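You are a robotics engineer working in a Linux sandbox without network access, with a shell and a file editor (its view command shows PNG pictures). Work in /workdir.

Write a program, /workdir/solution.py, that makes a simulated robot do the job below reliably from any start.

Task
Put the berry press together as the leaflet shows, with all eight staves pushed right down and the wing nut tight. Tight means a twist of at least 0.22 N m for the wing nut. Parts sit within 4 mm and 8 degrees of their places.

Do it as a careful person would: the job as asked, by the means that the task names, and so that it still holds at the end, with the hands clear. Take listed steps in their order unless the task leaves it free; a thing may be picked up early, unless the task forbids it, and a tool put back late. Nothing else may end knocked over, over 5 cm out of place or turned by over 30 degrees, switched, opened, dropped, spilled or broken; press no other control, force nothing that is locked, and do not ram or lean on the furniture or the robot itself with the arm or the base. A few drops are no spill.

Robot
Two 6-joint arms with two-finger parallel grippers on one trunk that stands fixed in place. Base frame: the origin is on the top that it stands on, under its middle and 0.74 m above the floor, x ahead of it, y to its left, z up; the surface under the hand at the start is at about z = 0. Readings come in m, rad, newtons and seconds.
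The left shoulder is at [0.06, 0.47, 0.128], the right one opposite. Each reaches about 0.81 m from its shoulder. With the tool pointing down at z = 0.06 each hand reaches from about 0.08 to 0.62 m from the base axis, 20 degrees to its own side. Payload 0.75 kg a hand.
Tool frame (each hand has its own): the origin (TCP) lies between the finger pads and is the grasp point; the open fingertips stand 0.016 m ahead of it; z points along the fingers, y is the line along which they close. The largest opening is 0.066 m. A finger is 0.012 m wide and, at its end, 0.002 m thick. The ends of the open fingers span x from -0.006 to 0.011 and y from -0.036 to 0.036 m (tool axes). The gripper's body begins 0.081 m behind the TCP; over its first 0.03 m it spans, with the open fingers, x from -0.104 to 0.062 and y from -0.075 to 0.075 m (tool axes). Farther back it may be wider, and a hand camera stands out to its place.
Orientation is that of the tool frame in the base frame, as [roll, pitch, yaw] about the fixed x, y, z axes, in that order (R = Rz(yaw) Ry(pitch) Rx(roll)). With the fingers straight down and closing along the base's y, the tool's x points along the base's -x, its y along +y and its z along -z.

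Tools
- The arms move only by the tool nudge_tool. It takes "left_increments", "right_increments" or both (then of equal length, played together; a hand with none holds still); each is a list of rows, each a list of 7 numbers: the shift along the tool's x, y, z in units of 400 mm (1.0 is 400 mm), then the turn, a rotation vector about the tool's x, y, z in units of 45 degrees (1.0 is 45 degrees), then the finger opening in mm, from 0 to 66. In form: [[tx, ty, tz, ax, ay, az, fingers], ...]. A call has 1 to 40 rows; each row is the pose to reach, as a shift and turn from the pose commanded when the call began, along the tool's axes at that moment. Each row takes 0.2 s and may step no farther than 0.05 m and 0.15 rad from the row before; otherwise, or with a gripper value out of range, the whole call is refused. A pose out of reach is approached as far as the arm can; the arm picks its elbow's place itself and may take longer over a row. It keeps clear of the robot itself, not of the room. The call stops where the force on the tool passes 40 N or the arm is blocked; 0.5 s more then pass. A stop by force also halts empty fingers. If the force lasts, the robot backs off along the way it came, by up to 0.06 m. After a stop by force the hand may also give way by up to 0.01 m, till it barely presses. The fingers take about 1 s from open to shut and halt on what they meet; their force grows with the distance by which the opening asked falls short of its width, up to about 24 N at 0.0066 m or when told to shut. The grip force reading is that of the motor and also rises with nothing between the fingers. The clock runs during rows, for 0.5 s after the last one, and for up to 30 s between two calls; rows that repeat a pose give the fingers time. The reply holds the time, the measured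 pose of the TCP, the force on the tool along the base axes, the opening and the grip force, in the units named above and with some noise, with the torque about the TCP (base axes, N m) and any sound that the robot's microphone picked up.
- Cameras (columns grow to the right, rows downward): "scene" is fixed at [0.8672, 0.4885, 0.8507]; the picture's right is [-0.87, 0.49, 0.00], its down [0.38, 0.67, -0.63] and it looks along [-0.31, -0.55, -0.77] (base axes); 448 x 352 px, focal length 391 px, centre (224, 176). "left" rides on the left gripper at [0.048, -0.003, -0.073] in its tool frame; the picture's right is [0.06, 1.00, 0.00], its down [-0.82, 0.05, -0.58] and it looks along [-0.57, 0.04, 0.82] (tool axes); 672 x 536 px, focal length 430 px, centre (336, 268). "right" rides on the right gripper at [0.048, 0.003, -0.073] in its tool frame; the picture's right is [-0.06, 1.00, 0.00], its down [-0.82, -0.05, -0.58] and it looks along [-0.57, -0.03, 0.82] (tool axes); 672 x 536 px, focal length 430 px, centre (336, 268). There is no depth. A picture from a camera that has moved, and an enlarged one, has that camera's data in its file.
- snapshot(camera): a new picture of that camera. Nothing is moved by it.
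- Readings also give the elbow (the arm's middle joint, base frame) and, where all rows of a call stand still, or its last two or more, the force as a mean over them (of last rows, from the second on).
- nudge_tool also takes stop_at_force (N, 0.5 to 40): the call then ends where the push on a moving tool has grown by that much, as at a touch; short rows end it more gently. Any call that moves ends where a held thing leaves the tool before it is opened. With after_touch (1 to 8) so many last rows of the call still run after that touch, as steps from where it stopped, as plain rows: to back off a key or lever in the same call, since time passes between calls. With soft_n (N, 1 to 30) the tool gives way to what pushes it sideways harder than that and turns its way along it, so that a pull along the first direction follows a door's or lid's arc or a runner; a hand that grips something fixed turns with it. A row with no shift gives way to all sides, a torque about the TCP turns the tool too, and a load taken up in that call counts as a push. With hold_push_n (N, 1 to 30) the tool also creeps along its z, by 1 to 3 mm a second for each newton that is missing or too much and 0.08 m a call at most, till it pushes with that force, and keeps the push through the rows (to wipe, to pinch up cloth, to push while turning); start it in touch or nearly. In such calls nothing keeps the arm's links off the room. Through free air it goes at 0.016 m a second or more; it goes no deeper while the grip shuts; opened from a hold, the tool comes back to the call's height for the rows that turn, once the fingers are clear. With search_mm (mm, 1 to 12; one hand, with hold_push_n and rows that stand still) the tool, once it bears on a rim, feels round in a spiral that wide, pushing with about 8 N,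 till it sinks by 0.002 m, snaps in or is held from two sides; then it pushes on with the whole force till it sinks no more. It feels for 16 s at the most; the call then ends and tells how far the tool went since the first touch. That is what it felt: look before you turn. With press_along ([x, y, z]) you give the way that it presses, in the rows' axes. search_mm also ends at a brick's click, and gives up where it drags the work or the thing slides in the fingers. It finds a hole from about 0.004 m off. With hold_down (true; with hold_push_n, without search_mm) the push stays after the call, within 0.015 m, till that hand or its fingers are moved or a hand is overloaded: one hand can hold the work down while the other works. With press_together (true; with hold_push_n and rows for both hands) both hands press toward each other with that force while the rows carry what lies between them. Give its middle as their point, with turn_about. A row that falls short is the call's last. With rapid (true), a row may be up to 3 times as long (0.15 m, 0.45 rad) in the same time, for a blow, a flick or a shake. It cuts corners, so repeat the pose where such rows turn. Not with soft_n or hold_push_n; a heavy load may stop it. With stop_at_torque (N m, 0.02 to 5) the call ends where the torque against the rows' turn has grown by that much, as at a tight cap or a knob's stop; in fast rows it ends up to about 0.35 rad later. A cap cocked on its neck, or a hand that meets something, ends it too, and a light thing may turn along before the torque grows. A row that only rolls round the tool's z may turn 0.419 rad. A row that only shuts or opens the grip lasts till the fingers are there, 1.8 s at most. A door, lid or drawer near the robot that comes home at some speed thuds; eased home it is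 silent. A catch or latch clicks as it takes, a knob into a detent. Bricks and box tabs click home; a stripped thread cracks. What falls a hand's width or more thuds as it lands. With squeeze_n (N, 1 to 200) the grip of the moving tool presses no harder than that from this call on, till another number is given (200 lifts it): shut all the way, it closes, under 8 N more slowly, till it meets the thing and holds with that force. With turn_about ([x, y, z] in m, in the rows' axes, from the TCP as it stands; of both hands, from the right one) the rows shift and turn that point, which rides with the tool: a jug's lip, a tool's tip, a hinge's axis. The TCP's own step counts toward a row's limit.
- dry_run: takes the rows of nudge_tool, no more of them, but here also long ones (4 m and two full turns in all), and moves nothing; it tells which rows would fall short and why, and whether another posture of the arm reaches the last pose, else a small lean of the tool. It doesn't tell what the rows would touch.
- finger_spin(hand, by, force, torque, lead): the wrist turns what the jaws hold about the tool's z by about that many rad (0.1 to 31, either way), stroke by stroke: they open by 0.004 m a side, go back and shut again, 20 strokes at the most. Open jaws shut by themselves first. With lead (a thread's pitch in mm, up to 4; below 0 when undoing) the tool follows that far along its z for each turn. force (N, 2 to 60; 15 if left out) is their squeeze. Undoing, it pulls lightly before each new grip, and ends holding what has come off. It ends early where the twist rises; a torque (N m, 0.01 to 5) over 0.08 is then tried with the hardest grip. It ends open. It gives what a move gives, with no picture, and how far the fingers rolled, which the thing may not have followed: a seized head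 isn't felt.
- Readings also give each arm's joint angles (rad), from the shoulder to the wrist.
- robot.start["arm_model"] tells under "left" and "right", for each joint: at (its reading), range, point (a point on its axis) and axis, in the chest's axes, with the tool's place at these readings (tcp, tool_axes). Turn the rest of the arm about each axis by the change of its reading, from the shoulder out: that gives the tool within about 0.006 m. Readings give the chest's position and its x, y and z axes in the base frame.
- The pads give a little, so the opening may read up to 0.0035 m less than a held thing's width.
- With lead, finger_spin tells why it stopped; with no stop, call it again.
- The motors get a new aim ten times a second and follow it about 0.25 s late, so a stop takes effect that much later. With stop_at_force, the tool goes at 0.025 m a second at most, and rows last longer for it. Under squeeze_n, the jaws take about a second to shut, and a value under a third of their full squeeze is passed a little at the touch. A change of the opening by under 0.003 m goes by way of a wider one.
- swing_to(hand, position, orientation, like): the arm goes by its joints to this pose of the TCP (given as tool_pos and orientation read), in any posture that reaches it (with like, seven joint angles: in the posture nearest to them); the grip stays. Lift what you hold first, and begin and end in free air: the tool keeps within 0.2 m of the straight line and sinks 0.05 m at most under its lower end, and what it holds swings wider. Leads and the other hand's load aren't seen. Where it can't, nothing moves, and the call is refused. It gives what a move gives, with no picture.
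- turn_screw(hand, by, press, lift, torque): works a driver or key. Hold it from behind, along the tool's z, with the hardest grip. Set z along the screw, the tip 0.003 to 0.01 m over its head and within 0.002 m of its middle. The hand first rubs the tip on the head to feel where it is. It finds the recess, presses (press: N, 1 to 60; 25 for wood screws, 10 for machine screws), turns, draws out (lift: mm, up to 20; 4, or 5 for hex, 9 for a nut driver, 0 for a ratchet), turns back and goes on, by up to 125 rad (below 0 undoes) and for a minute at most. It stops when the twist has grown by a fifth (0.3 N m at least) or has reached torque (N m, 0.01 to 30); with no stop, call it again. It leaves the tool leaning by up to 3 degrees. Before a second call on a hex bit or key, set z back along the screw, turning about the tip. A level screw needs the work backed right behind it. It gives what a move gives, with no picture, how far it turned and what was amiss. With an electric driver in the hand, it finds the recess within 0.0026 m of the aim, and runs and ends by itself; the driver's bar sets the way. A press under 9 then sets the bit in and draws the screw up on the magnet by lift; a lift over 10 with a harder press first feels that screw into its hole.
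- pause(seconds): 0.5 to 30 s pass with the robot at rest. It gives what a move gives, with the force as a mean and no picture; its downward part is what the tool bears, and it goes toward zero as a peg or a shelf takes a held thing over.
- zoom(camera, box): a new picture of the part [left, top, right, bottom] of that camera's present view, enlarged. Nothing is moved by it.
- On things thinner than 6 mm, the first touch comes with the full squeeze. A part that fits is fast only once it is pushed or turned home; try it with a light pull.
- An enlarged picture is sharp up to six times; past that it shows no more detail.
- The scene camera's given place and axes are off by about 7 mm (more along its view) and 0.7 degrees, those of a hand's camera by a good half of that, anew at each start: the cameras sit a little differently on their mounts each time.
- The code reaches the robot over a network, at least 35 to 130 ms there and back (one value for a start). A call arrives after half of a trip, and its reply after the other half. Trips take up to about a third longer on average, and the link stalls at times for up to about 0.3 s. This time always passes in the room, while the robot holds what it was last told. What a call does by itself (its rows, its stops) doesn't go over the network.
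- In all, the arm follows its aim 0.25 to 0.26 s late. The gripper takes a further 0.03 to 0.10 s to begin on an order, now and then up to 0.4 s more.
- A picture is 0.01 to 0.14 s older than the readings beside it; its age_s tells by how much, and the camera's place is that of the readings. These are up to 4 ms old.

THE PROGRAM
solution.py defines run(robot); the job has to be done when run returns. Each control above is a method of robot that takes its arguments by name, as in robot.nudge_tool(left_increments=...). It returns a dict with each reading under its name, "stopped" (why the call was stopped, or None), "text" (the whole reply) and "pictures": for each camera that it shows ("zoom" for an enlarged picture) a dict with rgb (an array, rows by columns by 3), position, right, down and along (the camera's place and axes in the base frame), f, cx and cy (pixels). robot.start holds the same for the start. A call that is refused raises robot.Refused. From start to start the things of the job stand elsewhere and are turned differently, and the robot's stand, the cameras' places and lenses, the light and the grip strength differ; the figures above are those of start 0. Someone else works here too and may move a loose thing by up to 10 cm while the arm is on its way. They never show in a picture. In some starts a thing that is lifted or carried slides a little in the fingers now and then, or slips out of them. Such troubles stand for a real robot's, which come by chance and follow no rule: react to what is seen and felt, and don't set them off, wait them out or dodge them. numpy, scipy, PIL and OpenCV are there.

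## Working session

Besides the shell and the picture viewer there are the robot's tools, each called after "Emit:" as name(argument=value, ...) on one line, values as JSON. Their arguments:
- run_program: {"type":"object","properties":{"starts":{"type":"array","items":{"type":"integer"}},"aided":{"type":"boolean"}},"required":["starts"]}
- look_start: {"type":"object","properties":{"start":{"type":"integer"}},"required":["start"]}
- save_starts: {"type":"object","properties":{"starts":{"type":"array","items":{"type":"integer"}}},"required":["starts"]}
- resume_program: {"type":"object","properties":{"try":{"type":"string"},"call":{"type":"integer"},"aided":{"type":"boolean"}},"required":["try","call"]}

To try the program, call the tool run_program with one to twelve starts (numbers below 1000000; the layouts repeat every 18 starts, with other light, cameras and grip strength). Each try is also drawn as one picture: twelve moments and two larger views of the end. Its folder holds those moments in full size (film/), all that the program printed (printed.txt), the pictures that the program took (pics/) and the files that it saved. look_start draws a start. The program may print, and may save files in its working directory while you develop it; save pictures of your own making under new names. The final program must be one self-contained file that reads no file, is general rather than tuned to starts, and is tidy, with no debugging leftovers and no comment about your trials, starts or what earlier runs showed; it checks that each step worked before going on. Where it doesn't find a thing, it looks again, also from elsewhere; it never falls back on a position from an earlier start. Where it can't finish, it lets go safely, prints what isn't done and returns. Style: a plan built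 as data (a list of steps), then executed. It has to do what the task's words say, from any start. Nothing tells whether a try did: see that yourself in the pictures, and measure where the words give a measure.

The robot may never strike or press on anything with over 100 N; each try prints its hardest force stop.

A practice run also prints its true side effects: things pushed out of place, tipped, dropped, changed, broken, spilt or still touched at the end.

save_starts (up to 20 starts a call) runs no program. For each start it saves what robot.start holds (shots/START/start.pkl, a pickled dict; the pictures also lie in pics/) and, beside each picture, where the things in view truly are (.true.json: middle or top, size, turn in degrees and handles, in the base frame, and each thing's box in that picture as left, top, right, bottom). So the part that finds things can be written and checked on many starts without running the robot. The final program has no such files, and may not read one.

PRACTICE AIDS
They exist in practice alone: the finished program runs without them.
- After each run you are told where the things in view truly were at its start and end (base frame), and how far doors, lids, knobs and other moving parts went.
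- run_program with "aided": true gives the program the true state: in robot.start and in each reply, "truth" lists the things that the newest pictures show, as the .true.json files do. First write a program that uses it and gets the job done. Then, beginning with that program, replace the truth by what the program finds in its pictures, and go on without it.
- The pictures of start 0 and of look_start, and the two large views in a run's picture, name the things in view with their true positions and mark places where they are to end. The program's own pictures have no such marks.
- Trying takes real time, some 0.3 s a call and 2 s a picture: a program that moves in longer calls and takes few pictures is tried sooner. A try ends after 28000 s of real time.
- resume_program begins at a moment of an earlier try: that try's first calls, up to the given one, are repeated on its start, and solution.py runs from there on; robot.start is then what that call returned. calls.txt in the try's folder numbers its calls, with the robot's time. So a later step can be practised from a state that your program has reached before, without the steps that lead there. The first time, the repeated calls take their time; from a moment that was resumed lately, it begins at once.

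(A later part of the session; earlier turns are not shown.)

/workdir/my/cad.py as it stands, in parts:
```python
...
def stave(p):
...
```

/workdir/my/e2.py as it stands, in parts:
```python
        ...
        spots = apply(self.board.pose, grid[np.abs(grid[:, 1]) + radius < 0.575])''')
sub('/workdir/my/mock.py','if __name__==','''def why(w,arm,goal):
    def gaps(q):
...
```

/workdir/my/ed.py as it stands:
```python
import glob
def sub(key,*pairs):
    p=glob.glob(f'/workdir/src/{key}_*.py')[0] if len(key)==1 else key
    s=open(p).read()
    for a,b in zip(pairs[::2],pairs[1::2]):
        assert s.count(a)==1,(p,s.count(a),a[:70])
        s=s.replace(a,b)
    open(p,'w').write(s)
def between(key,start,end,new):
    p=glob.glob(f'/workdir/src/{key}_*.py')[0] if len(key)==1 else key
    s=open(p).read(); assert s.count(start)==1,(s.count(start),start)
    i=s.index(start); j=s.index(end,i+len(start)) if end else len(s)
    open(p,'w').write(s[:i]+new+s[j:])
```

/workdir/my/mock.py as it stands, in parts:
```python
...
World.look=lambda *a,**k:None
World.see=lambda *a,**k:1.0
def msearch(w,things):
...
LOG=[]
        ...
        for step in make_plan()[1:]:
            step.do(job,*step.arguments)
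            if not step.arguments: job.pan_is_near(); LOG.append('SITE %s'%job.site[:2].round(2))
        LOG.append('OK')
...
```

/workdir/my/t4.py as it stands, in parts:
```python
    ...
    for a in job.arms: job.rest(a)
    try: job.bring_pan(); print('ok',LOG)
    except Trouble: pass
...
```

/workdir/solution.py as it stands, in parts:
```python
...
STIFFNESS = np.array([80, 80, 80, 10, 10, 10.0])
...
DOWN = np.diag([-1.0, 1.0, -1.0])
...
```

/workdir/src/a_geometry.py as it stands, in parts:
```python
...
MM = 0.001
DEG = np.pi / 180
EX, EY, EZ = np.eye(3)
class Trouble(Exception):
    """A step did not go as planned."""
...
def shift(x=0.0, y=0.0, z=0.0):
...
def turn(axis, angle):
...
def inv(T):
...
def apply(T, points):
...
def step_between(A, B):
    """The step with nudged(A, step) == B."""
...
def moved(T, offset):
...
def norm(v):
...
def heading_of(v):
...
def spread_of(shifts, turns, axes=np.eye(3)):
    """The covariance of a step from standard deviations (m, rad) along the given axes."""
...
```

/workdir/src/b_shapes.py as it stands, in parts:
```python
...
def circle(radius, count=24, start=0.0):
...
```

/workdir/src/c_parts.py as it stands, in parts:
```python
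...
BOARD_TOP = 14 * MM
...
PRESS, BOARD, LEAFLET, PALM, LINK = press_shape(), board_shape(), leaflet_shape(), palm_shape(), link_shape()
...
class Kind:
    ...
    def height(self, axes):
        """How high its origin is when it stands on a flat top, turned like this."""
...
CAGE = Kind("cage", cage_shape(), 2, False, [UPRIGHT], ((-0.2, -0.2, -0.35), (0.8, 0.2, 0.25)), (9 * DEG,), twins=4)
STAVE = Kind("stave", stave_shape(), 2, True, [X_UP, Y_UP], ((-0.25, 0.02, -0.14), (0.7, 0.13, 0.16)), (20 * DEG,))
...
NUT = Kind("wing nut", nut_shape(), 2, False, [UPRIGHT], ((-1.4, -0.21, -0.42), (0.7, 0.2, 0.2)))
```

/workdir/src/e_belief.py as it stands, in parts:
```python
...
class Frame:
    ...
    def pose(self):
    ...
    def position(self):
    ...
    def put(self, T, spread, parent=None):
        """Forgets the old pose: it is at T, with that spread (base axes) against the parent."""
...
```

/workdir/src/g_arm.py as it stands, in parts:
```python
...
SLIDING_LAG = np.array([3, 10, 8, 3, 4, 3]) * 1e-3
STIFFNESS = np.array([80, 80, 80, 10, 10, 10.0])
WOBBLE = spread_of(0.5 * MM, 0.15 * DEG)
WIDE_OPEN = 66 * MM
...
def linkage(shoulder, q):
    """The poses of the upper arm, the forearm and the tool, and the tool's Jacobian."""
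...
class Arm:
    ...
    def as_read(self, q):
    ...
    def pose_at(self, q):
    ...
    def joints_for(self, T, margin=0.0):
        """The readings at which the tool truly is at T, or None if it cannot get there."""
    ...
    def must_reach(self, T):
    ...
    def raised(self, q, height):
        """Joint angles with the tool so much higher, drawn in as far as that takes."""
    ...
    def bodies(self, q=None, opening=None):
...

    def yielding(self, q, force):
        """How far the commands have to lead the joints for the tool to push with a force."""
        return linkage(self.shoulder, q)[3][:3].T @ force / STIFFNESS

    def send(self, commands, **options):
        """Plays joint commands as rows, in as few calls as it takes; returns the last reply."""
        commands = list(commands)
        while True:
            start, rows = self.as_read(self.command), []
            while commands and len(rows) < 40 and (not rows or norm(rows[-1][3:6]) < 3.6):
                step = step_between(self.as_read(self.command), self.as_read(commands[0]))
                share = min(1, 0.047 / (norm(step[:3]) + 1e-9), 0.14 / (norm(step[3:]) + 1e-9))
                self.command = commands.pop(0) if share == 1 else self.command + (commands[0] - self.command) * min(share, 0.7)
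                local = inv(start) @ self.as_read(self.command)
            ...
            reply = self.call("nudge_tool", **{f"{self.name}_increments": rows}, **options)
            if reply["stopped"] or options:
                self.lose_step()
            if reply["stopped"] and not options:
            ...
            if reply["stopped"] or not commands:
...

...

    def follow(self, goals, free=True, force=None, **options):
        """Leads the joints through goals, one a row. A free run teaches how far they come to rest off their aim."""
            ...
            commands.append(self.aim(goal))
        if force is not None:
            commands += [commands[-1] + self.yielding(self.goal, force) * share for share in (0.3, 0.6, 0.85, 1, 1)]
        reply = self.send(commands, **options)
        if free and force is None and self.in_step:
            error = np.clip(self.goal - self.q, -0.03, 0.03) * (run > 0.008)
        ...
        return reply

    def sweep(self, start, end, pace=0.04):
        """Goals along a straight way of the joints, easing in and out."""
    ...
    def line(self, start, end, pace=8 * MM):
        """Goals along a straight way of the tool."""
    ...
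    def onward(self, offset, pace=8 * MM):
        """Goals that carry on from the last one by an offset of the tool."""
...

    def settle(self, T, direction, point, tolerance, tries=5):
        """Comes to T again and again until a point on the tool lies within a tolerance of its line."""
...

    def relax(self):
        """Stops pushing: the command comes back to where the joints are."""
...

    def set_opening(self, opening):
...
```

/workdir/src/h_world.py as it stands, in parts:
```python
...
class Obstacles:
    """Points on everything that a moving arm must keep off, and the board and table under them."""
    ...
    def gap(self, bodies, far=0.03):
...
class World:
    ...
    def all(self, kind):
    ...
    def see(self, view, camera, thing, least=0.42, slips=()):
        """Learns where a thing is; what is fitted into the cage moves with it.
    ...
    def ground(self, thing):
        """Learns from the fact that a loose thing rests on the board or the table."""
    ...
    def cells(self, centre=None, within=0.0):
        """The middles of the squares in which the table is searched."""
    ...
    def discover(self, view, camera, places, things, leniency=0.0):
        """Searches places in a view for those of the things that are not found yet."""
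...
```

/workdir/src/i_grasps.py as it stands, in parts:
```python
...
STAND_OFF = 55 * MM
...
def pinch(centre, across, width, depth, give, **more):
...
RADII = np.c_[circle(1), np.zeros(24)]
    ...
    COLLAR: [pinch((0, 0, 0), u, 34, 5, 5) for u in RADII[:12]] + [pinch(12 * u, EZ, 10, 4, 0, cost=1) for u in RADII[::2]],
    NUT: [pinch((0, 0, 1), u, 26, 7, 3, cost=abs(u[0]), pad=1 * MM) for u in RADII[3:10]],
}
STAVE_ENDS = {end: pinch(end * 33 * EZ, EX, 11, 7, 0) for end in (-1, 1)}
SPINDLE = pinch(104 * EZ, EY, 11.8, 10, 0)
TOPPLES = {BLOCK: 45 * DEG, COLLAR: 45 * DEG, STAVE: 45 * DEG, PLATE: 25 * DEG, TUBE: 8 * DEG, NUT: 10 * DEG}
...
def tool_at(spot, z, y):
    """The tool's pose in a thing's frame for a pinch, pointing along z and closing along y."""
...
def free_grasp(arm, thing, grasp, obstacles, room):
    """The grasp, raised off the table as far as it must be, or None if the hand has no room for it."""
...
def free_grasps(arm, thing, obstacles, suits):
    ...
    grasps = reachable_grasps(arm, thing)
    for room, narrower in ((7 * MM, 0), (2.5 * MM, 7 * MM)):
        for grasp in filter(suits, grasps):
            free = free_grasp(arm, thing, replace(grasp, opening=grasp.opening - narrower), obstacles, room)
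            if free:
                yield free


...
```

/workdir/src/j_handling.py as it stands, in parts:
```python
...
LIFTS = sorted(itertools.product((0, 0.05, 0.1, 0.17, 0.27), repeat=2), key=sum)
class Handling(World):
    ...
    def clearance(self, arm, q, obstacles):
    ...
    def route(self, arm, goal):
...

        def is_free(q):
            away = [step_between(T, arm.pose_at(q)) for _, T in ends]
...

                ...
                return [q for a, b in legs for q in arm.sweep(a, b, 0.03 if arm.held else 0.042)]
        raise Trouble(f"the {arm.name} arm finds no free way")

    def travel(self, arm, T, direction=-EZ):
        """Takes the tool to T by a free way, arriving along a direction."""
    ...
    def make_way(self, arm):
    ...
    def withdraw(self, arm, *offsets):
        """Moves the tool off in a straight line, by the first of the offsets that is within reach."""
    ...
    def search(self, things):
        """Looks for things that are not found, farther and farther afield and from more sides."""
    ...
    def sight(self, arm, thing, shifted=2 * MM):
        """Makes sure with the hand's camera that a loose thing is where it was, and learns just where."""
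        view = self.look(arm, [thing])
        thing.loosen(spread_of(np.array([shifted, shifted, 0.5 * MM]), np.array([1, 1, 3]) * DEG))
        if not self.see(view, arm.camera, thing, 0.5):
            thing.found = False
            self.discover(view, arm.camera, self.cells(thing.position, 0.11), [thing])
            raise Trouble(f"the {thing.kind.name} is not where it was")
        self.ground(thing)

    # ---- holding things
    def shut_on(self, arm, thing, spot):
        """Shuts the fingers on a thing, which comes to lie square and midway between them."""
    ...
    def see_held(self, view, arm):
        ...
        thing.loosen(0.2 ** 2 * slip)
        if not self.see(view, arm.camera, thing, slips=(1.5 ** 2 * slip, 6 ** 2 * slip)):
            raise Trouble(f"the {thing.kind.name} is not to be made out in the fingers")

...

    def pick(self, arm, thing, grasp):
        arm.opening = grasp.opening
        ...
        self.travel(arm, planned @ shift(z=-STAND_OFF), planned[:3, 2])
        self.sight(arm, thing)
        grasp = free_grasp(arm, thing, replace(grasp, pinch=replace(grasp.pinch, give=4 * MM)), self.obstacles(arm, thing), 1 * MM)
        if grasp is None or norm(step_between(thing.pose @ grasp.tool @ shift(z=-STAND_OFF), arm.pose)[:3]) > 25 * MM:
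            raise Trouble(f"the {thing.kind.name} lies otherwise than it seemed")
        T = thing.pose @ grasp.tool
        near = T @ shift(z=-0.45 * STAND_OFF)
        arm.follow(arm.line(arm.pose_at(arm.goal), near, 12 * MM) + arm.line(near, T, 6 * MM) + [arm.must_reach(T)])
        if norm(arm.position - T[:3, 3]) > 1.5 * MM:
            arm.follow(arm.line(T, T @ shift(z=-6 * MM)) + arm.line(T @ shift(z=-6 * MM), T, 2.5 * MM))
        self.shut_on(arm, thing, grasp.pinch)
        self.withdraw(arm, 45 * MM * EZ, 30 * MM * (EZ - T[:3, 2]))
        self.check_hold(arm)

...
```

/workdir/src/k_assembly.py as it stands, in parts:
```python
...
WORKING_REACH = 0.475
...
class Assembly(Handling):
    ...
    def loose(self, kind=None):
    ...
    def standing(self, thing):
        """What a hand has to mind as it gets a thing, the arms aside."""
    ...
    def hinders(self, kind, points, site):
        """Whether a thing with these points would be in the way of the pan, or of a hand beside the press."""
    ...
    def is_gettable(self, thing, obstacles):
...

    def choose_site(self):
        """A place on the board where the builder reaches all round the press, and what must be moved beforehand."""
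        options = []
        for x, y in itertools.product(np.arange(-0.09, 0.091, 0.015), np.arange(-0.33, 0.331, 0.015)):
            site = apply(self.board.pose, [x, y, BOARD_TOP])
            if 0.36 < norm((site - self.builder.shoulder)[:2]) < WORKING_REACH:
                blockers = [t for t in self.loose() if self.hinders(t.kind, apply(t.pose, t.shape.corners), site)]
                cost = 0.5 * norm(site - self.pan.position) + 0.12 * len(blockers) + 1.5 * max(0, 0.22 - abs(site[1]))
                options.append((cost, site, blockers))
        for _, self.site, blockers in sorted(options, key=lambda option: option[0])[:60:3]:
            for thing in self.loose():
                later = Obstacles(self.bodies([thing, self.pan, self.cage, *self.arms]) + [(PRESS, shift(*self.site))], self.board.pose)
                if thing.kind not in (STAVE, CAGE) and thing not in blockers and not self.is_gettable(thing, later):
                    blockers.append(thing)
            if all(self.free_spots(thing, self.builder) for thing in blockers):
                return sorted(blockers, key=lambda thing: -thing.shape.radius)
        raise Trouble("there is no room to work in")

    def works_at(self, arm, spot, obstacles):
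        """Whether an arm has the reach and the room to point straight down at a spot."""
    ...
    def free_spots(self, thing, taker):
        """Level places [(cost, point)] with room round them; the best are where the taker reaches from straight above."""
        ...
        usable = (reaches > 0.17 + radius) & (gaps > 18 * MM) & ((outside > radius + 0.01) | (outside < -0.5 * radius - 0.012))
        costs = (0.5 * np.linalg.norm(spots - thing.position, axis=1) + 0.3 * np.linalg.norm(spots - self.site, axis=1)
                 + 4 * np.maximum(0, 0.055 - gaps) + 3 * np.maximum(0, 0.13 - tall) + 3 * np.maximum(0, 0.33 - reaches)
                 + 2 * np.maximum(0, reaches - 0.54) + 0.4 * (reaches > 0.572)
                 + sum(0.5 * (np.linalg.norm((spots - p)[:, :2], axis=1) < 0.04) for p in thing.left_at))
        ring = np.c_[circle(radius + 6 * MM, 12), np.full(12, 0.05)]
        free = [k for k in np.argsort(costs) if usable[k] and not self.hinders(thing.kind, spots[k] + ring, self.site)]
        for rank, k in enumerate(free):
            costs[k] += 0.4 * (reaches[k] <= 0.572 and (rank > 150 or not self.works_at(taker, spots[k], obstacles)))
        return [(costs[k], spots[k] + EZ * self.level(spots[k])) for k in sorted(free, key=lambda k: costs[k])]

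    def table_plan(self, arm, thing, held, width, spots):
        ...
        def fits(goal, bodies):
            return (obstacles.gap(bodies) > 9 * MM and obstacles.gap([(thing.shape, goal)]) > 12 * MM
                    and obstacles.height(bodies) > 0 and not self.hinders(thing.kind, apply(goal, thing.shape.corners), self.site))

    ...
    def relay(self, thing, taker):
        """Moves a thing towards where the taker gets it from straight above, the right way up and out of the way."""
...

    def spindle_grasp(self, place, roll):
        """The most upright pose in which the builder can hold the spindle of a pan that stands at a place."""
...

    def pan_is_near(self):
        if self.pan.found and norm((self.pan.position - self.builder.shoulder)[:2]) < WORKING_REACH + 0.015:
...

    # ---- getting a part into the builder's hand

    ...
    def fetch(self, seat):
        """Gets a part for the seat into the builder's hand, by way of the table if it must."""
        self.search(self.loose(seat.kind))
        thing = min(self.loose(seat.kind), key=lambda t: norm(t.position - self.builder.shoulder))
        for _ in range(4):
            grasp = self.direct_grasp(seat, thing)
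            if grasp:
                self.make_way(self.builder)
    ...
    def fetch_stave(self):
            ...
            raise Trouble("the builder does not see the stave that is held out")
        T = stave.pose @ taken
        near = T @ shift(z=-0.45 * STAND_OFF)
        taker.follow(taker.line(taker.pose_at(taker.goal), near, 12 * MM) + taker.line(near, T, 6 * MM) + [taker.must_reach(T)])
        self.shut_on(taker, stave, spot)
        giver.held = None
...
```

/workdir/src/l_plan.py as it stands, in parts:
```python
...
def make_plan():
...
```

```bash
cd /workdir/my; cat > e3.py <<'E'
from ed import *
# ---- arm
sub('g','''            while commands and len(rows) < 40 and (not rows or norm(rows[-1][3:6]) < 3.6):
                step = step_between(self.as_read(self.command), self.as_read(commands[0]))
                share = min(1, 0.047 / (norm(step[:3]) + 1e-9), 0.14 / (norm(step[3:]) + 1e-9))
''','''            while commands and len(rows) < 40 and (not rows or norm(rows[-1][3:6]) < 3.4):
                step = step_between(self.as_read(self.command), self.as_read(commands[0]))
                most = 0.4 if np.array_equal(self.command[:5], commands[0][:5]) else 0.14
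                share = min(1, 0.047 / (norm(step[:3]) + 1e-9), most / (norm(step[3:]) + 1e-9))
''','''            if reply["stopped"] or options:
''','''            if reply["stopped"]:
''','''    def yielding(self, q, force):
        """How far the commands have to lead the joints for the tool to push with a force."""
        return linkage(self.shoulder, q)[3][:3].T @ force / STIFFNESS

''','','def follow(self, goals, free=True, force=None, **options):','def follow(self, goals, free=True, **options):',
'''        if force is not None:
            commands += [commands[-1] + self.yielding(self.goal, force) * share for share in (0.3, 0.6, 0.85, 1, 1)]
''','','if free and force is None and self.in_step','if free and self.in_step',
'STIFFNESS = np.array([80, 80, 80, 10, 10, 10.0])\n','ROLL_STIFFNESS = 7.3\n',
'def settle(self, T, direction, point, tolerance, tries=5):','def settle(self, T, direction, point, tolerance, tries=2):',
'''    def relax(self):''','''    def roll_to(self, angle):
        """Turns the last joint alone."""
        angles = np.linspace(self.goal[5], angle, 2 + int(abs(angle - self.goal[5]) / 0.36))[1:]
        self.follow([np.r_[self.goal[:5], a] for a in (*angles, angle, angle)], free=False)

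    def relax(self):''')
# ---- grasps
sub('i','''    for room, narrower in ((7 * MM, 0), (2.5 * MM, 7 * MM)):
        for grasp in filter(suits, grasps):
            free = free_grasp(arm, thing, replace(grasp, opening=grasp.opening - narrower), obstacles, room)
''','''    for room, narrower, higher in np.array([[7, 0, 0], [2.5, 7, 0], [1.5, 10, 2]]) * MM:
        for grasp in filter(suits, grasps):
            spot = replace(grasp.pinch, give=grasp.pinch.give + higher)
            free = free_grasp(arm, thing, replace(grasp, pinch=spot, opening=grasp.opening - narrower), obstacles, room)
''','cost=abs(u[0]), pad=1 * MM) for u in RADII[3:10]]','cost=abs(u[0]), pad=2 * MM) for u in RADII[4:9]]',
'''SPINDLE = pinch(''','''NUT_BODY = pinch((0, 0, 2), EY, 26, 7, 0, pad=2 * MM)
SPINDLE = pinch(''')
# ---- handling
between('j','        def is_free(q):','        raise Trouble(f"the {arm.name} arm finds no','''        def is_free(q, growth, ample):
            away = [step_between(T, arm.pose_at(q)) for _, T in ends]
            need = min(gap - 2.5 * MM + growth * (norm(s[:3]) + 0.1 * norm(s[3:])) for (gap, _), s in zip(ends, away))
            return self.clearance(arm, q, obstacles) >= min(need, ample)

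        for room, (first, last) in itertools.product(((0.08, 22 * MM), (0.01, 10 * MM)), LIFTS):
            corners = [arm.q, arm.raised(arm.q, first), arm.raised(goal, last), goal]
            legs = [(a, b) for a, b in itertools.pairwise(corners) if norm(a - b) > 1e-6]
            if all(is_free(q, *room) for a, b in legs for q in arm.sweep(a, b, 0.02)):
                return [q for a, b in legs for q in arm.sweep(a, b, 0.03 if arm.held else 0.042)]
''')
sub('j','self.obstacles(arm, thing), 1 * MM)','self.obstacles(arm, thing), -1 * MM)',
'''        if not self.see(view, arm.camera, thing, slips=(1.5 ** 2 * slip, 6 ** 2 * slip)):''',
'''        if not self.see(view, arm.camera, thing, 0.3 if thing.kind is NUT else 0.42, (1.5 ** 2 * slip, 6 ** 2 * slip)):''',
'''        """Makes sure with the hand's camera that a loose thing is where it was, and learns just where."""''',
'''        """Learns with the hand's camera just where a loose thing is; False if it is not where it was."""''',
'''        if not self.see(view, arm.camera, thing, 0.5):
            thing.found = False
            self.discover(view, arm.camera, self.cells(thing.position, 0.11), [thing])
            raise Trouble(f"the {thing.kind.name} is not where it was")
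        self.ground(thing)
''','''        if self.see(view, arm.camera, thing, 0.5):
            self.ground(thing)
            return True
        thing.found = False
        self.discover(view, arm.camera, self.cells(thing.position, 0.11), [thing])
        return False
''','''        self.sight(arm, thing)
        grasp =''','''        if not self.sight(arm, thing):
            raise Trouble(f"the {thing.kind.name} is not where it was")
        grasp =''','''        T = thing.pose @ grasp.tool
        near = T @ shift(z=-0.45 * STAND_OFF)
        arm.follow(arm.line(arm.pose_at(arm.goal), near, 12 * MM) + arm.line(near, T, 6 * MM) + [arm.must_reach(T)])
        if norm(arm.position - T[:3, 3]) > 1.5 * MM:
            arm.follow(arm.line(T, T @ shift(z=-6 * MM)) + arm.line(T @ shift(z=-6 * MM), T, 2.5 * MM))
        self.shut_on(arm, thing, grasp.pinch)
        self.withdraw(arm, 45 * MM * EZ, 30 * MM * (EZ - T[:3, 2]))
''','''        self.close_in(arm, thing.pose @ grasp.tool)
        self.shut_on(arm, thing, grasp.pinch)
        self.withdraw(arm, 45 * MM * EZ, 30 * MM * (EZ - arm.pose[:3, 2]))
''','''    def pick(self, arm, thing, grasp):''','''    def close_in(self, arm, T):
        """Moves the open fingers in along their length, to T."""
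        near, back = T @ shift(z=-0.45 * STAND_OFF), T @ shift(z=-6 * MM)
        arm.follow(arm.line(arm.pose_at(arm.goal), near, 12 * MM) + arm.line(near, T, 6 * MM) + [arm.must_reach(T)])
        if norm(arm.position - T[:3, 3]) > 2 * MM:
            arm.follow(arm.line(T, back) + arm.line(back, T, 2.5 * MM))

    def pick(self, arm, thing, grasp):''')
# ---- room
between('k','    def choose_site(self):','    def works_at(','''    def choose_site(self):
        """A place on the board where the builder reaches all round the press, and what must be moved beforehand."""
        options, leaflet = [], Obstacles([(LEAFLET, self.leaflet)], self.board.pose)
        for x, y in itertools.product(np.arange(-0.09, 0.091, 0.015), np.arange(-0.33, 0.331, 0.015)):
            site = apply(self.board.pose, [x, y, BOARD_TOP])
            if 0.36 < norm((site - self.builder.shoulder)[:2]) < WORKING_REACH:
                blockers = [t for t in self.loose() if self.hinders(t.kind, apply(t.pose, t.shape.corners), site)]
                cramped = sum(not self.works_at(self.builder, site + [*p, 0.07], leaflet) for p in circle(0.06, 6))
                cost = 0.5 * norm(site - self.pan.position) + 0.12 * len(blockers) + 1.5 * max(0, 0.22 - abs(site[1]))
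                options.append((cost + 0.5 * cramped, site, blockers))
        for _, self.site, blockers in sorted(options, key=lambda option: option[0])[:60:3]:
            if all(self.free_spots(thing, self.builder) for thing in blockers):
                later = Obstacles([(PRESS, shift(*self.site)), (LEAFLET, self.leaflet)], self.board.pose)
                blockers += [t for t in self.loose() if t.kind not in (STAVE, CAGE) and t not in blockers
                             and not self.is_gettable(t, later) and self.is_gettable(t, self.standing(t))]
                return sorted(blockers, key=lambda thing: -thing.shape.radius)
        raise Trouble("there is no room to work in")

''')
sub('k','''                    and obstacles.height(bodies) > 0 and not self.hinders(thing.kind, apply(goal, thing.shape.corners), self.site))''',
'''                    and obstacles.height(bodies) > 0 and arm.joints_for(goal @ held @ shift(z=-STAND_OFF), 0.05) is not None
                    and not self.hinders(thing.kind, apply(goal, thing.shape.corners), self.site))''')
between('k','    def spindle_grasp(','    def pan_is_near(','''    def towing_poses(self, places, heading):
        """Poses that point one way and hold the spindle of a pan at each place, leaning little; None if there are none."""
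        arm, obstacles, poses, last = self.builder, self.standing(self.pan), [], 0
        for place in places:
            for pitch in sorted(np.arange(20, 80, 2) * DEG, key=lambda pitch: abs(pitch - last)):
                axes = turn(EZ, heading) @ turn(EY, -pitch) @ pose(axes=DOWN)
                T = shift(*place) @ tool_at(SPINDLE, axes[:3, 2], axes[:3, 1])
                q = arm.joints_for(T, 0.08)
                if q is not None and abs(q[3]) < 1.7 and obstacles.gap(arm.bodies(q, arm.opening)) > 9 * MM:
                    break
            else:
                return None
            poses.append(T)
            last = pitch
        return poses

    def bring_pan(self):
        """Clears the way, and slides the pan by its spindle to where the builder can work on it."""
        arm, pan = self.builder, self.pan
        self.search(self.things)
        for thing in self.choose_site():
            self.relay(thing, arm)
        self.make_way(arm)
        arm.opening = 45 * MM
        headings = heading_of(pan.position - arm.shoulder) - arm.side * np.array([-8, 0, *range(10, 91, 10)]) * DEG
        heading = next((h for h in headings if self.towing_poses(np.linspace(pan.position, self.site, 8), h)), None)
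        if heading is None:
            raise Trouble("the pan is out of reach")
        first = self.towing_poses([pan.position], heading)[0]
        T, start = first, pan.position
        self.travel(arm, T @ shift(z=-STAND_OFF), T[:3, 2])
        if not self.sight(arm, pan) or norm(pan.position - start) > 20 * MM:
            raise Trouble("the pan is not where it was")
        self.close_in(arm, moved(T, pan.position - start))
        arm.set_opening(0)
        if arm.width < 6 * MM:
            raise Trouble("the fingers missed the spindle")
        grip = apply(inv(arm.pose), pan.position + SPINDLE.centre)
        poses = self.towing_poses(np.linspace(start, self.site, 8), heading) or [T]
        goals = [q for a, b in itertools.pairwise([arm.pose_at(arm.goal), *poses[1:]]) for q in arm.line(a, b)]
        for _ in range(4):
            arm.follow(goals + goals[-1:], free=False)
            short = (self.site - apply(arm.pose, grip)) * [1, 1, 0]
            if norm(short) < 10 * MM or norm(short) > 60 * MM:
                break
            goals = arm.onward(0.8 * short)
        arm.relax()
        stands = pose([*apply(arm.pose, grip)[:2], BOARD_TOP], pan.pose)
        arm.set_opening(45 * MM)
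        self.withdraw(arm, -0.07 * arm.pose[:3, 2])
        pan.put(stands, spread_of(np.array([4, 4, 0.3]) * MM, np.array([0.3, 0.3, 15]) * DEG))
        pan.found = False
        self.search([pan])

''')
sub('k','''        first = self.towing_poses([pan.position], heading)[0]
        T, start = first, pan.position
''','''        T, start = self.towing_poses([pan.position], heading)[0], pan.position
''','''        T = stave.pose @ taken
        near = T @ shift(z=-0.45 * STAND_OFF)
        taker.follow(taker.line(taker.pose_at(taker.goal), near, 12 * MM) + taker.line(near, T, 6 * MM) + [taker.must_reach(T)])
''','''        self.close_in(taker, stave.pose @ taken)
''','''        self.search(self.loose(seat.kind))
        thing = min(self.loose(seat.kind), key=lambda t: norm(t.position - self.builder.shoulder))
        for _ in range(4):
''','''        self.search(self.loose(seat.kind))
        thing = min(self.loose(seat.kind), key=lambda t: norm(t.position - self.builder.shoulder))
        for _ in range(5):
            self.search([thing])
''')
sub('/workdir/my/mock.py','''            step.do(job,*step.arguments)
''','''            if 'tight' in step.name: continue
            for n in range(3):
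                try: step.do(job,*step.arguments); break
                except Trouble as e:
                    if n==2: raise
                    LOG.append('[%s]'%e)
''','World.see=lambda *a,**k:1.0','World.see=lambda *a,**k:True\nAssembly.see_press=lambda *a,**k:True')
E
python3 e3.py; (OMP_NUM_THREADS=1 python3 mock.py 6 12 7 14 > m1.txt 2>&1 &) ; OMP_NUM_THREADS=1 timeout 570 python3 mock.py 10 11 17 8 > m2.txt 2>&1; sleep 20; cat m1.txt m2.txt
```

```text
6 21s 12 calls 109 rows R:cage(t0 s0) ->0.61,-0.54 [the pan is out of reach] [the pan is out of reach] FAIL bring the pan within reach: the pan is out of reach ['bring_pan']
12 62s 253 calls 2466 rows R:cage(t0 s0) ->0.61,-0.54 R:block(t0 s0) ->0.58,-0.36 SITE [ 0.46 -0.27] R:cage(t0 s0) R:tube(t1 s0) R:plate(t4 s8) R:block(t0 s0) R:block(t23 s23) R:collar(t34 s34) ->0.60,-0.42 R:collar(t0 s0) L:nut(t15 s15) ->0.39,-0.05 R:nut(t30 s30) ->0.60,-0.42 R:nut(t0 s0) OK
7 45s 208 calls 1963 rows R:cage(t0 s0) ->0.36,-0.43 R:block(t8 s7) ->0.61,-0.47 SITE [ 0.46 -0.22] R:cage(t0 s0) R:tube(t0 s0) R:plate(t5 s8) R:block(t0 s0) R:block(t22 s22) [neither hand can get at the thrust collar] [neither hand can get at the thrust collar] FAIL fit the thrust collar: neither hand can get at the thrust collar ['fit_part', 'fetch', 'relay']
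14 55s 259 calls 2513 rows R:cage(t0 s0) ->0.52,-0.46 R:block(t0 s0) ->0.58,-0.32 SITE [ 0.46 -0.23] R:cage(t0 s0) L:tube(t36 s52) ->0.39,-0.09 R:tube(t0 s0) R:plate(t2 s15) R:block(t0 s0) R:block(t30 s30) L:collar(t52 s52) ->0.39,-0.09 R:collar(t0 s0) L:nut(t23 s23) ->0.39,-0.06 R:nut(t0 s0) OK
10 72s 252 calls 2388 rows R:cage(t0 s0) ->0.48,-0.54 SITE [ 0.43 -0.26] R:cage(t0 s0) R:tube(t0 s0) R:plate(t0 s0) R:block(t15 s0) R:block(t8 s8) R:collar(t30 s30) L:nut(t0 s0) ->0.35,0.01 L:nut(t7 s8) ->0.37,-0.03 L:nut(t22 s23) ->0.35,-0.08 R:nut(t30 s30) ->0.58,-0.37 R:nut(t0 s0) OK
11 52s 258 calls 2534 rows R:block(t0 s0) ->0.33,-0.30 R:block(t0 s0) ->0.39,-0.51 SITE [ 0.48 -0.25] R:cage(t10 s0) R:tube(t0 s0) R:plate(t45 s45) ->0.53,-0.46 R:plate(t0 s0) R:block(t8 s8) R:block(t0 s0) L:collar(t38 s38) ->0.44,-0.04 R:collar(t0 s0) L:nut(t38 s38) ->0.45,-0.06 R:nut(t0 s0) OK
17 45s 238 calls 2290 rows R:cage(t0 s0) ->0.55,-0.49 R:block(t0 s0) ->0.40,-0.36 SITE [ 0.43 -0.19] R:cage(t0 s0) R:tube(t0 s0) R:plate(t0 s0) R:block(t0 s0) R:block(t30 s30) R:collar(t15 s15) L:nut(t15 s15) ->0.39,-0.01 R:nut(t0 s0) OK
8 46s 246 calls 2417 rows R:cage(t0 s0) ->0.56,-0.44 SITE [ 0.45 -0.22] R:cage(t0 s0) R:tube(t7 s0) R:plate(t1 s0) R:block(t0 s0) R:block(t52 s52) ->0.51,-0.43 R:block(t0 s0) L:collar(t22 s23) ->0.38,-0.02 R:collar(t0 s0) L:nut(t15 s15) ->0.38,-0.02 R:nut(t0 s0) OK
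```

```bash
cd /workdir/my; cat > e4.py <<'E'
from ed import *
between('k','    def towing_poses(','    # ---- getting a part into','''    def towing_poses(self, arm, end, heading):
        """Poses that point one way and hold the spindle while the pan slides to an end; None if there are none."""
        obstacles, poses, last = self.standing(self.pan), [], 0
        for place in np.linspace(self.pan.position, end, 8):
            for pitch in sorted(np.arange(20, 80, 2) * DEG, key=lambda pitch: abs(pitch - last)):
                axes = turn(EZ, heading) @ turn(EY, -pitch) @ pose(axes=DOWN)
                T = shift(*place) @ tool_at(SPINDLE, axes[:3, 2], axes[:3, 1])
                q = arm.joints_for(T, 0.08)
                if q is not None and abs(q[3]) < 1.7 and obstacles.gap(arm.bodies(q, 45 * MM)) > 9 * MM:
                    break
            else:
                return None
            poses.append(T)
            last = pitch
        return poses

    def tow(self, arm, poses):
        """Slides the pan along by its spindle."""
        pan, start = self.pan, self.pan.position
        self.make_way(arm)
        arm.opening = 45 * MM
        self.travel(arm, poses[0] @ shift(z=-STAND_OFF), poses[0][:3, 2])
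        if not self.sight(arm, pan) or norm(pan.position - start) > 20 * MM:
            raise Trouble("the pan is not where it was")
        self.close_in(arm, moved(poses[0], pan.position - start))
        arm.set_opening(0)
        if arm.width < 6 * MM:
            raise Trouble("the fingers missed the spindle")
        grip = apply(inv(arm.pose), pan.position + SPINDLE.centre)
        goals = [q for a, b in itertools.pairwise([arm.pose_at(arm.goal), *poses[1:]]) for q in arm.line(a, b)]
        for _ in range(4):
            arm.follow(goals + goals[-1:], free=False)
            short = (poses[-1][:3, 3] - arm.position) * [1, 1, 0]
            if not 10 * MM < norm(short) < 60 * MM or arm.joints_for(moved(arm.pose_at(arm.goal), short)) is None:
                break
            goals = arm.onward(0.8 * short)
        arm.relax()
        stands = pose([*apply(arm.pose, grip)[:2], BOARD_TOP], pan.pose)
        arm.set_opening(45 * MM)
        self.withdraw(arm, -0.07 * arm.pose[:3, 2])
        pan.put(stands, spread_of(np.array([4, 4, 0.3]) * MM, np.array([0.3, 0.3, 15]) * DEG))
        pan.found = False
        self.search([pan])

    def bring_pan(self):
        """Clears the way and slides the pan to the site; where the builder cannot get at it, the helper brings it nearer."""
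        self.search(self.things)
        for thing in self.choose_site():
            self.search([thing])
            self.relay(thing, self.builder)
        if self.pan_is_near():
            return
        start, swings = self.pan.position, np.array([-8, 0, *range(10, 81, 10)]) * DEG
        for arm, share in [(self.builder, 1)] + [(self.helper, share) for share in (0.6, 0.45, 0.3, 0.15)]:
            for heading in heading_of(start - arm.shoulder) - arm.side * swings:
                poses = self.towing_poses(arm, start + share * (self.site - start), heading)
                if poses:
                    return self.tow(arm, poses)
        raise Trouble("the pan is out of reach")

    def pan_is_near(self):
        return self.pan.found and norm((self.pan.position - self.site)[:2]) < 20 * MM

''')
sub('k','''        costs = (0.5 * np.linalg.norm(spots - thing.position, axis=1) + 0.3 * np.linalg.norm(spots - self.site, axis=1)
                 + 4 * np.maximum(0, 0.055 - gaps) + 3 * np.maximum(0, 0.13 - tall) + 3 * np.maximum(0, 0.33 - reaches)
                 + 2 * np.maximum(0, reaches - 0.54) + 0.4 * (reaches > 0.572)
''','''        to_site = np.linalg.norm(spots - self.site, axis=1)
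        costs = (0.5 * np.linalg.norm(spots - thing.position, axis=1) + 0.3 * to_site + 4 * np.maximum(0, 0.055 - gaps)
                 + 3 * np.maximum(0, 0.13 - tall) + 3 * np.maximum(0, 0.33 - reaches) + 2 * np.maximum(0, reaches - 0.54)
''','''        for rank, k in enumerate(free):
            costs[k] += 0.4 * (reaches[k] <= 0.572 and (rank > 150 or not self.works_at(taker, spots[k], obstacles)))
''','''        for rank, k in enumerate(free):
            if rank > 150 or not self.works_at(taker, spots[k], obstacles):
                costs[k] += 0.2 + 1.5 * to_site[k]
''')
sub('/workdir/my/mock.py','''                try: step.do(job,*step.arguments); break
''','''                try:
                    step.do(job,*step.arguments)
                    if step.arguments or job.pan_is_near(): break
                    LOG.append('towed to %s'%job.pan.position.round(2))
''')
sub('/workdir/my/t4.py',"    try: job.bring_pan(); print('ok',LOG)","    try:\n        for s in make_plan()[1:16]: s.do(job,*s.arguments)")
E
python3 e4.py; (OMP_NUM_THREADS=1 python3 mock.py 6 10 > m1.txt 2>&1 &) ; OMP_NUM_THREADS=1 python3 t4.py 7; sleep 60; cat m1.txt
```

```text
== 7
neither hand can get at the thrust collar
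thrust collar [ 0.655 -0.001  0.019] tilt 0.0
 spots 1556 [(np.float64(0.19), [0.39, -0.04]), (np.float64(0.2), [0.38, -0.04]), (np.float64(0.21), [0.38, -0.06])]
  left r 0.759 8 8 0 [] []
     t56 lift 4.4 [30, 30, 30, -7, 30] 8.9
  right r 0.758 9 9 0 [] []
     t56 lift 4.4 [30, 30, 12, 30, -34] 8.9
6 48s 200 calls 1993 rows R:cage(t0 s0) ->0.61,-0.54 towed to [ 0.47 -0.21  0.01] SITE [ 0.43 -0.32] R:cage(t0 s0) R:tube(t0 s0) R:plate(t4 s8) R:block(t15 s15) [neither hand can get at the pressing block] [neither hand can get at the pressing block] FAIL fit the upper block: neither hand can get at the pressing block ['fit_part', 'fetch', 'relay']
```

```bash
cd /workdir/my; cat m1.txt | tail -1; cat > e5.py <<'E'
from ed import *
between('k','        for _, self.site, blockers in sorted(options','    def works_at(','''        far = [t for t in self.loose() if t.kind not in (STAVE, CAGE) and norm((t.position - self.builder.shoulder)[:2]) > 0.58]
        choices = []
        for _, self.site, blockers in sorted(options, key=lambda option: option[0])[:80:3]:
            if all(self.free_spots(thing, self.builder) for thing in blockers):
                later = Obstacles([(PRESS, shift(*self.site)), (LEAFLET, self.leaflet)], self.board.pose)
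                blockers += [t for t in far if t not in blockers and not self.is_gettable(t, later)]
                movable = [t for t in blockers if self.is_gettable(t, self.standing(t))]
                choices.append((len(blockers) - len(movable), self.site, movable))
                if len(movable) == len(blockers):
                    break
        if not choices:
            raise Trouble("there is no room to work in")
        _, self.site, movable = min(choices, key=lambda choice: choice[0])
        return sorted(movable, key=lambda thing: -thing.shape.radius)

''')
sub('/workdir/my/t4.py',"for s in make_plan()[1:16]: s.do(job,*s.arguments)","for s in make_plan()[1:2]+make_plan()[1:3]+make_plan()[11:16]: s.do(job,*s.arguments)\n        print(job.site,LOG)")
E
python3 e5.py; OMP_NUM_THREADS=1 python3 t4.py 7 6
```

```text
10 65s 259 calls 2399 rows R:cage(t0 s0) ->0.48,-0.54 SITE [ 0.43 -0.26] R:cage(t0 s0) R:tube(t0 s0) R:plate(t0 s0) R:block(t15 s0) R:block(t8 s8) R:collar(t30 s30) L:nut(t15 s15) ->0.35,-0.05 L:nut(t15 s15) ->0.40,-0.05 L:nut(t30 s30) ->0.43,-0.08 L:nut(t22 s22) ->0.35,-0.09 R:nut(t30 s30) ->0.58,-0.37 [the wing nut cannot be taken the right way] R:nut(t0 s0) OK
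== 7
[ 0.4643 -0.2541  0.014 ] ['R:cage(t0 s0)', '->0.36,-0.43', 'R:plate(t5 s8)', '->0.54,-0.40', 'R:block(t8 s7)', '->0.28,-0.30', 'R:cage(t0 s0)', 'R:tube(t0 s0)', 'R:plate(t0 s0)', 'R:block(t8 s8)', 'R:block(t22 s22)', 'R:collar(t56 s56)', '->0.41,-0.06', 'R:collar(t0 s0)']
== 6
neither hand can get at the pressing block
pressing block [ 0.664 -0.035  0.022] tilt 0.0
 spots 980 [(np.float64(0.26), [0.6, -0.42]), (np.float64(0.27), [0.6, -0.41]), (np.float64(0.27), [0.61, -0.39])]
  left r 0.787 0 0 0 [] []
  right r 0.744 47 47 0 [] []
     t52 lift 1.5 [30, 30, 30, -35, 12] 5.6
     t45 lift 1.4 [30, 30, 30, -34, 16] 6.6
     t45 lift 9.3 [30, 30, 30, -29, 18] 7.2
     t45 lift 1.4 [30, 30, 30, -37, 30] 6.6
```

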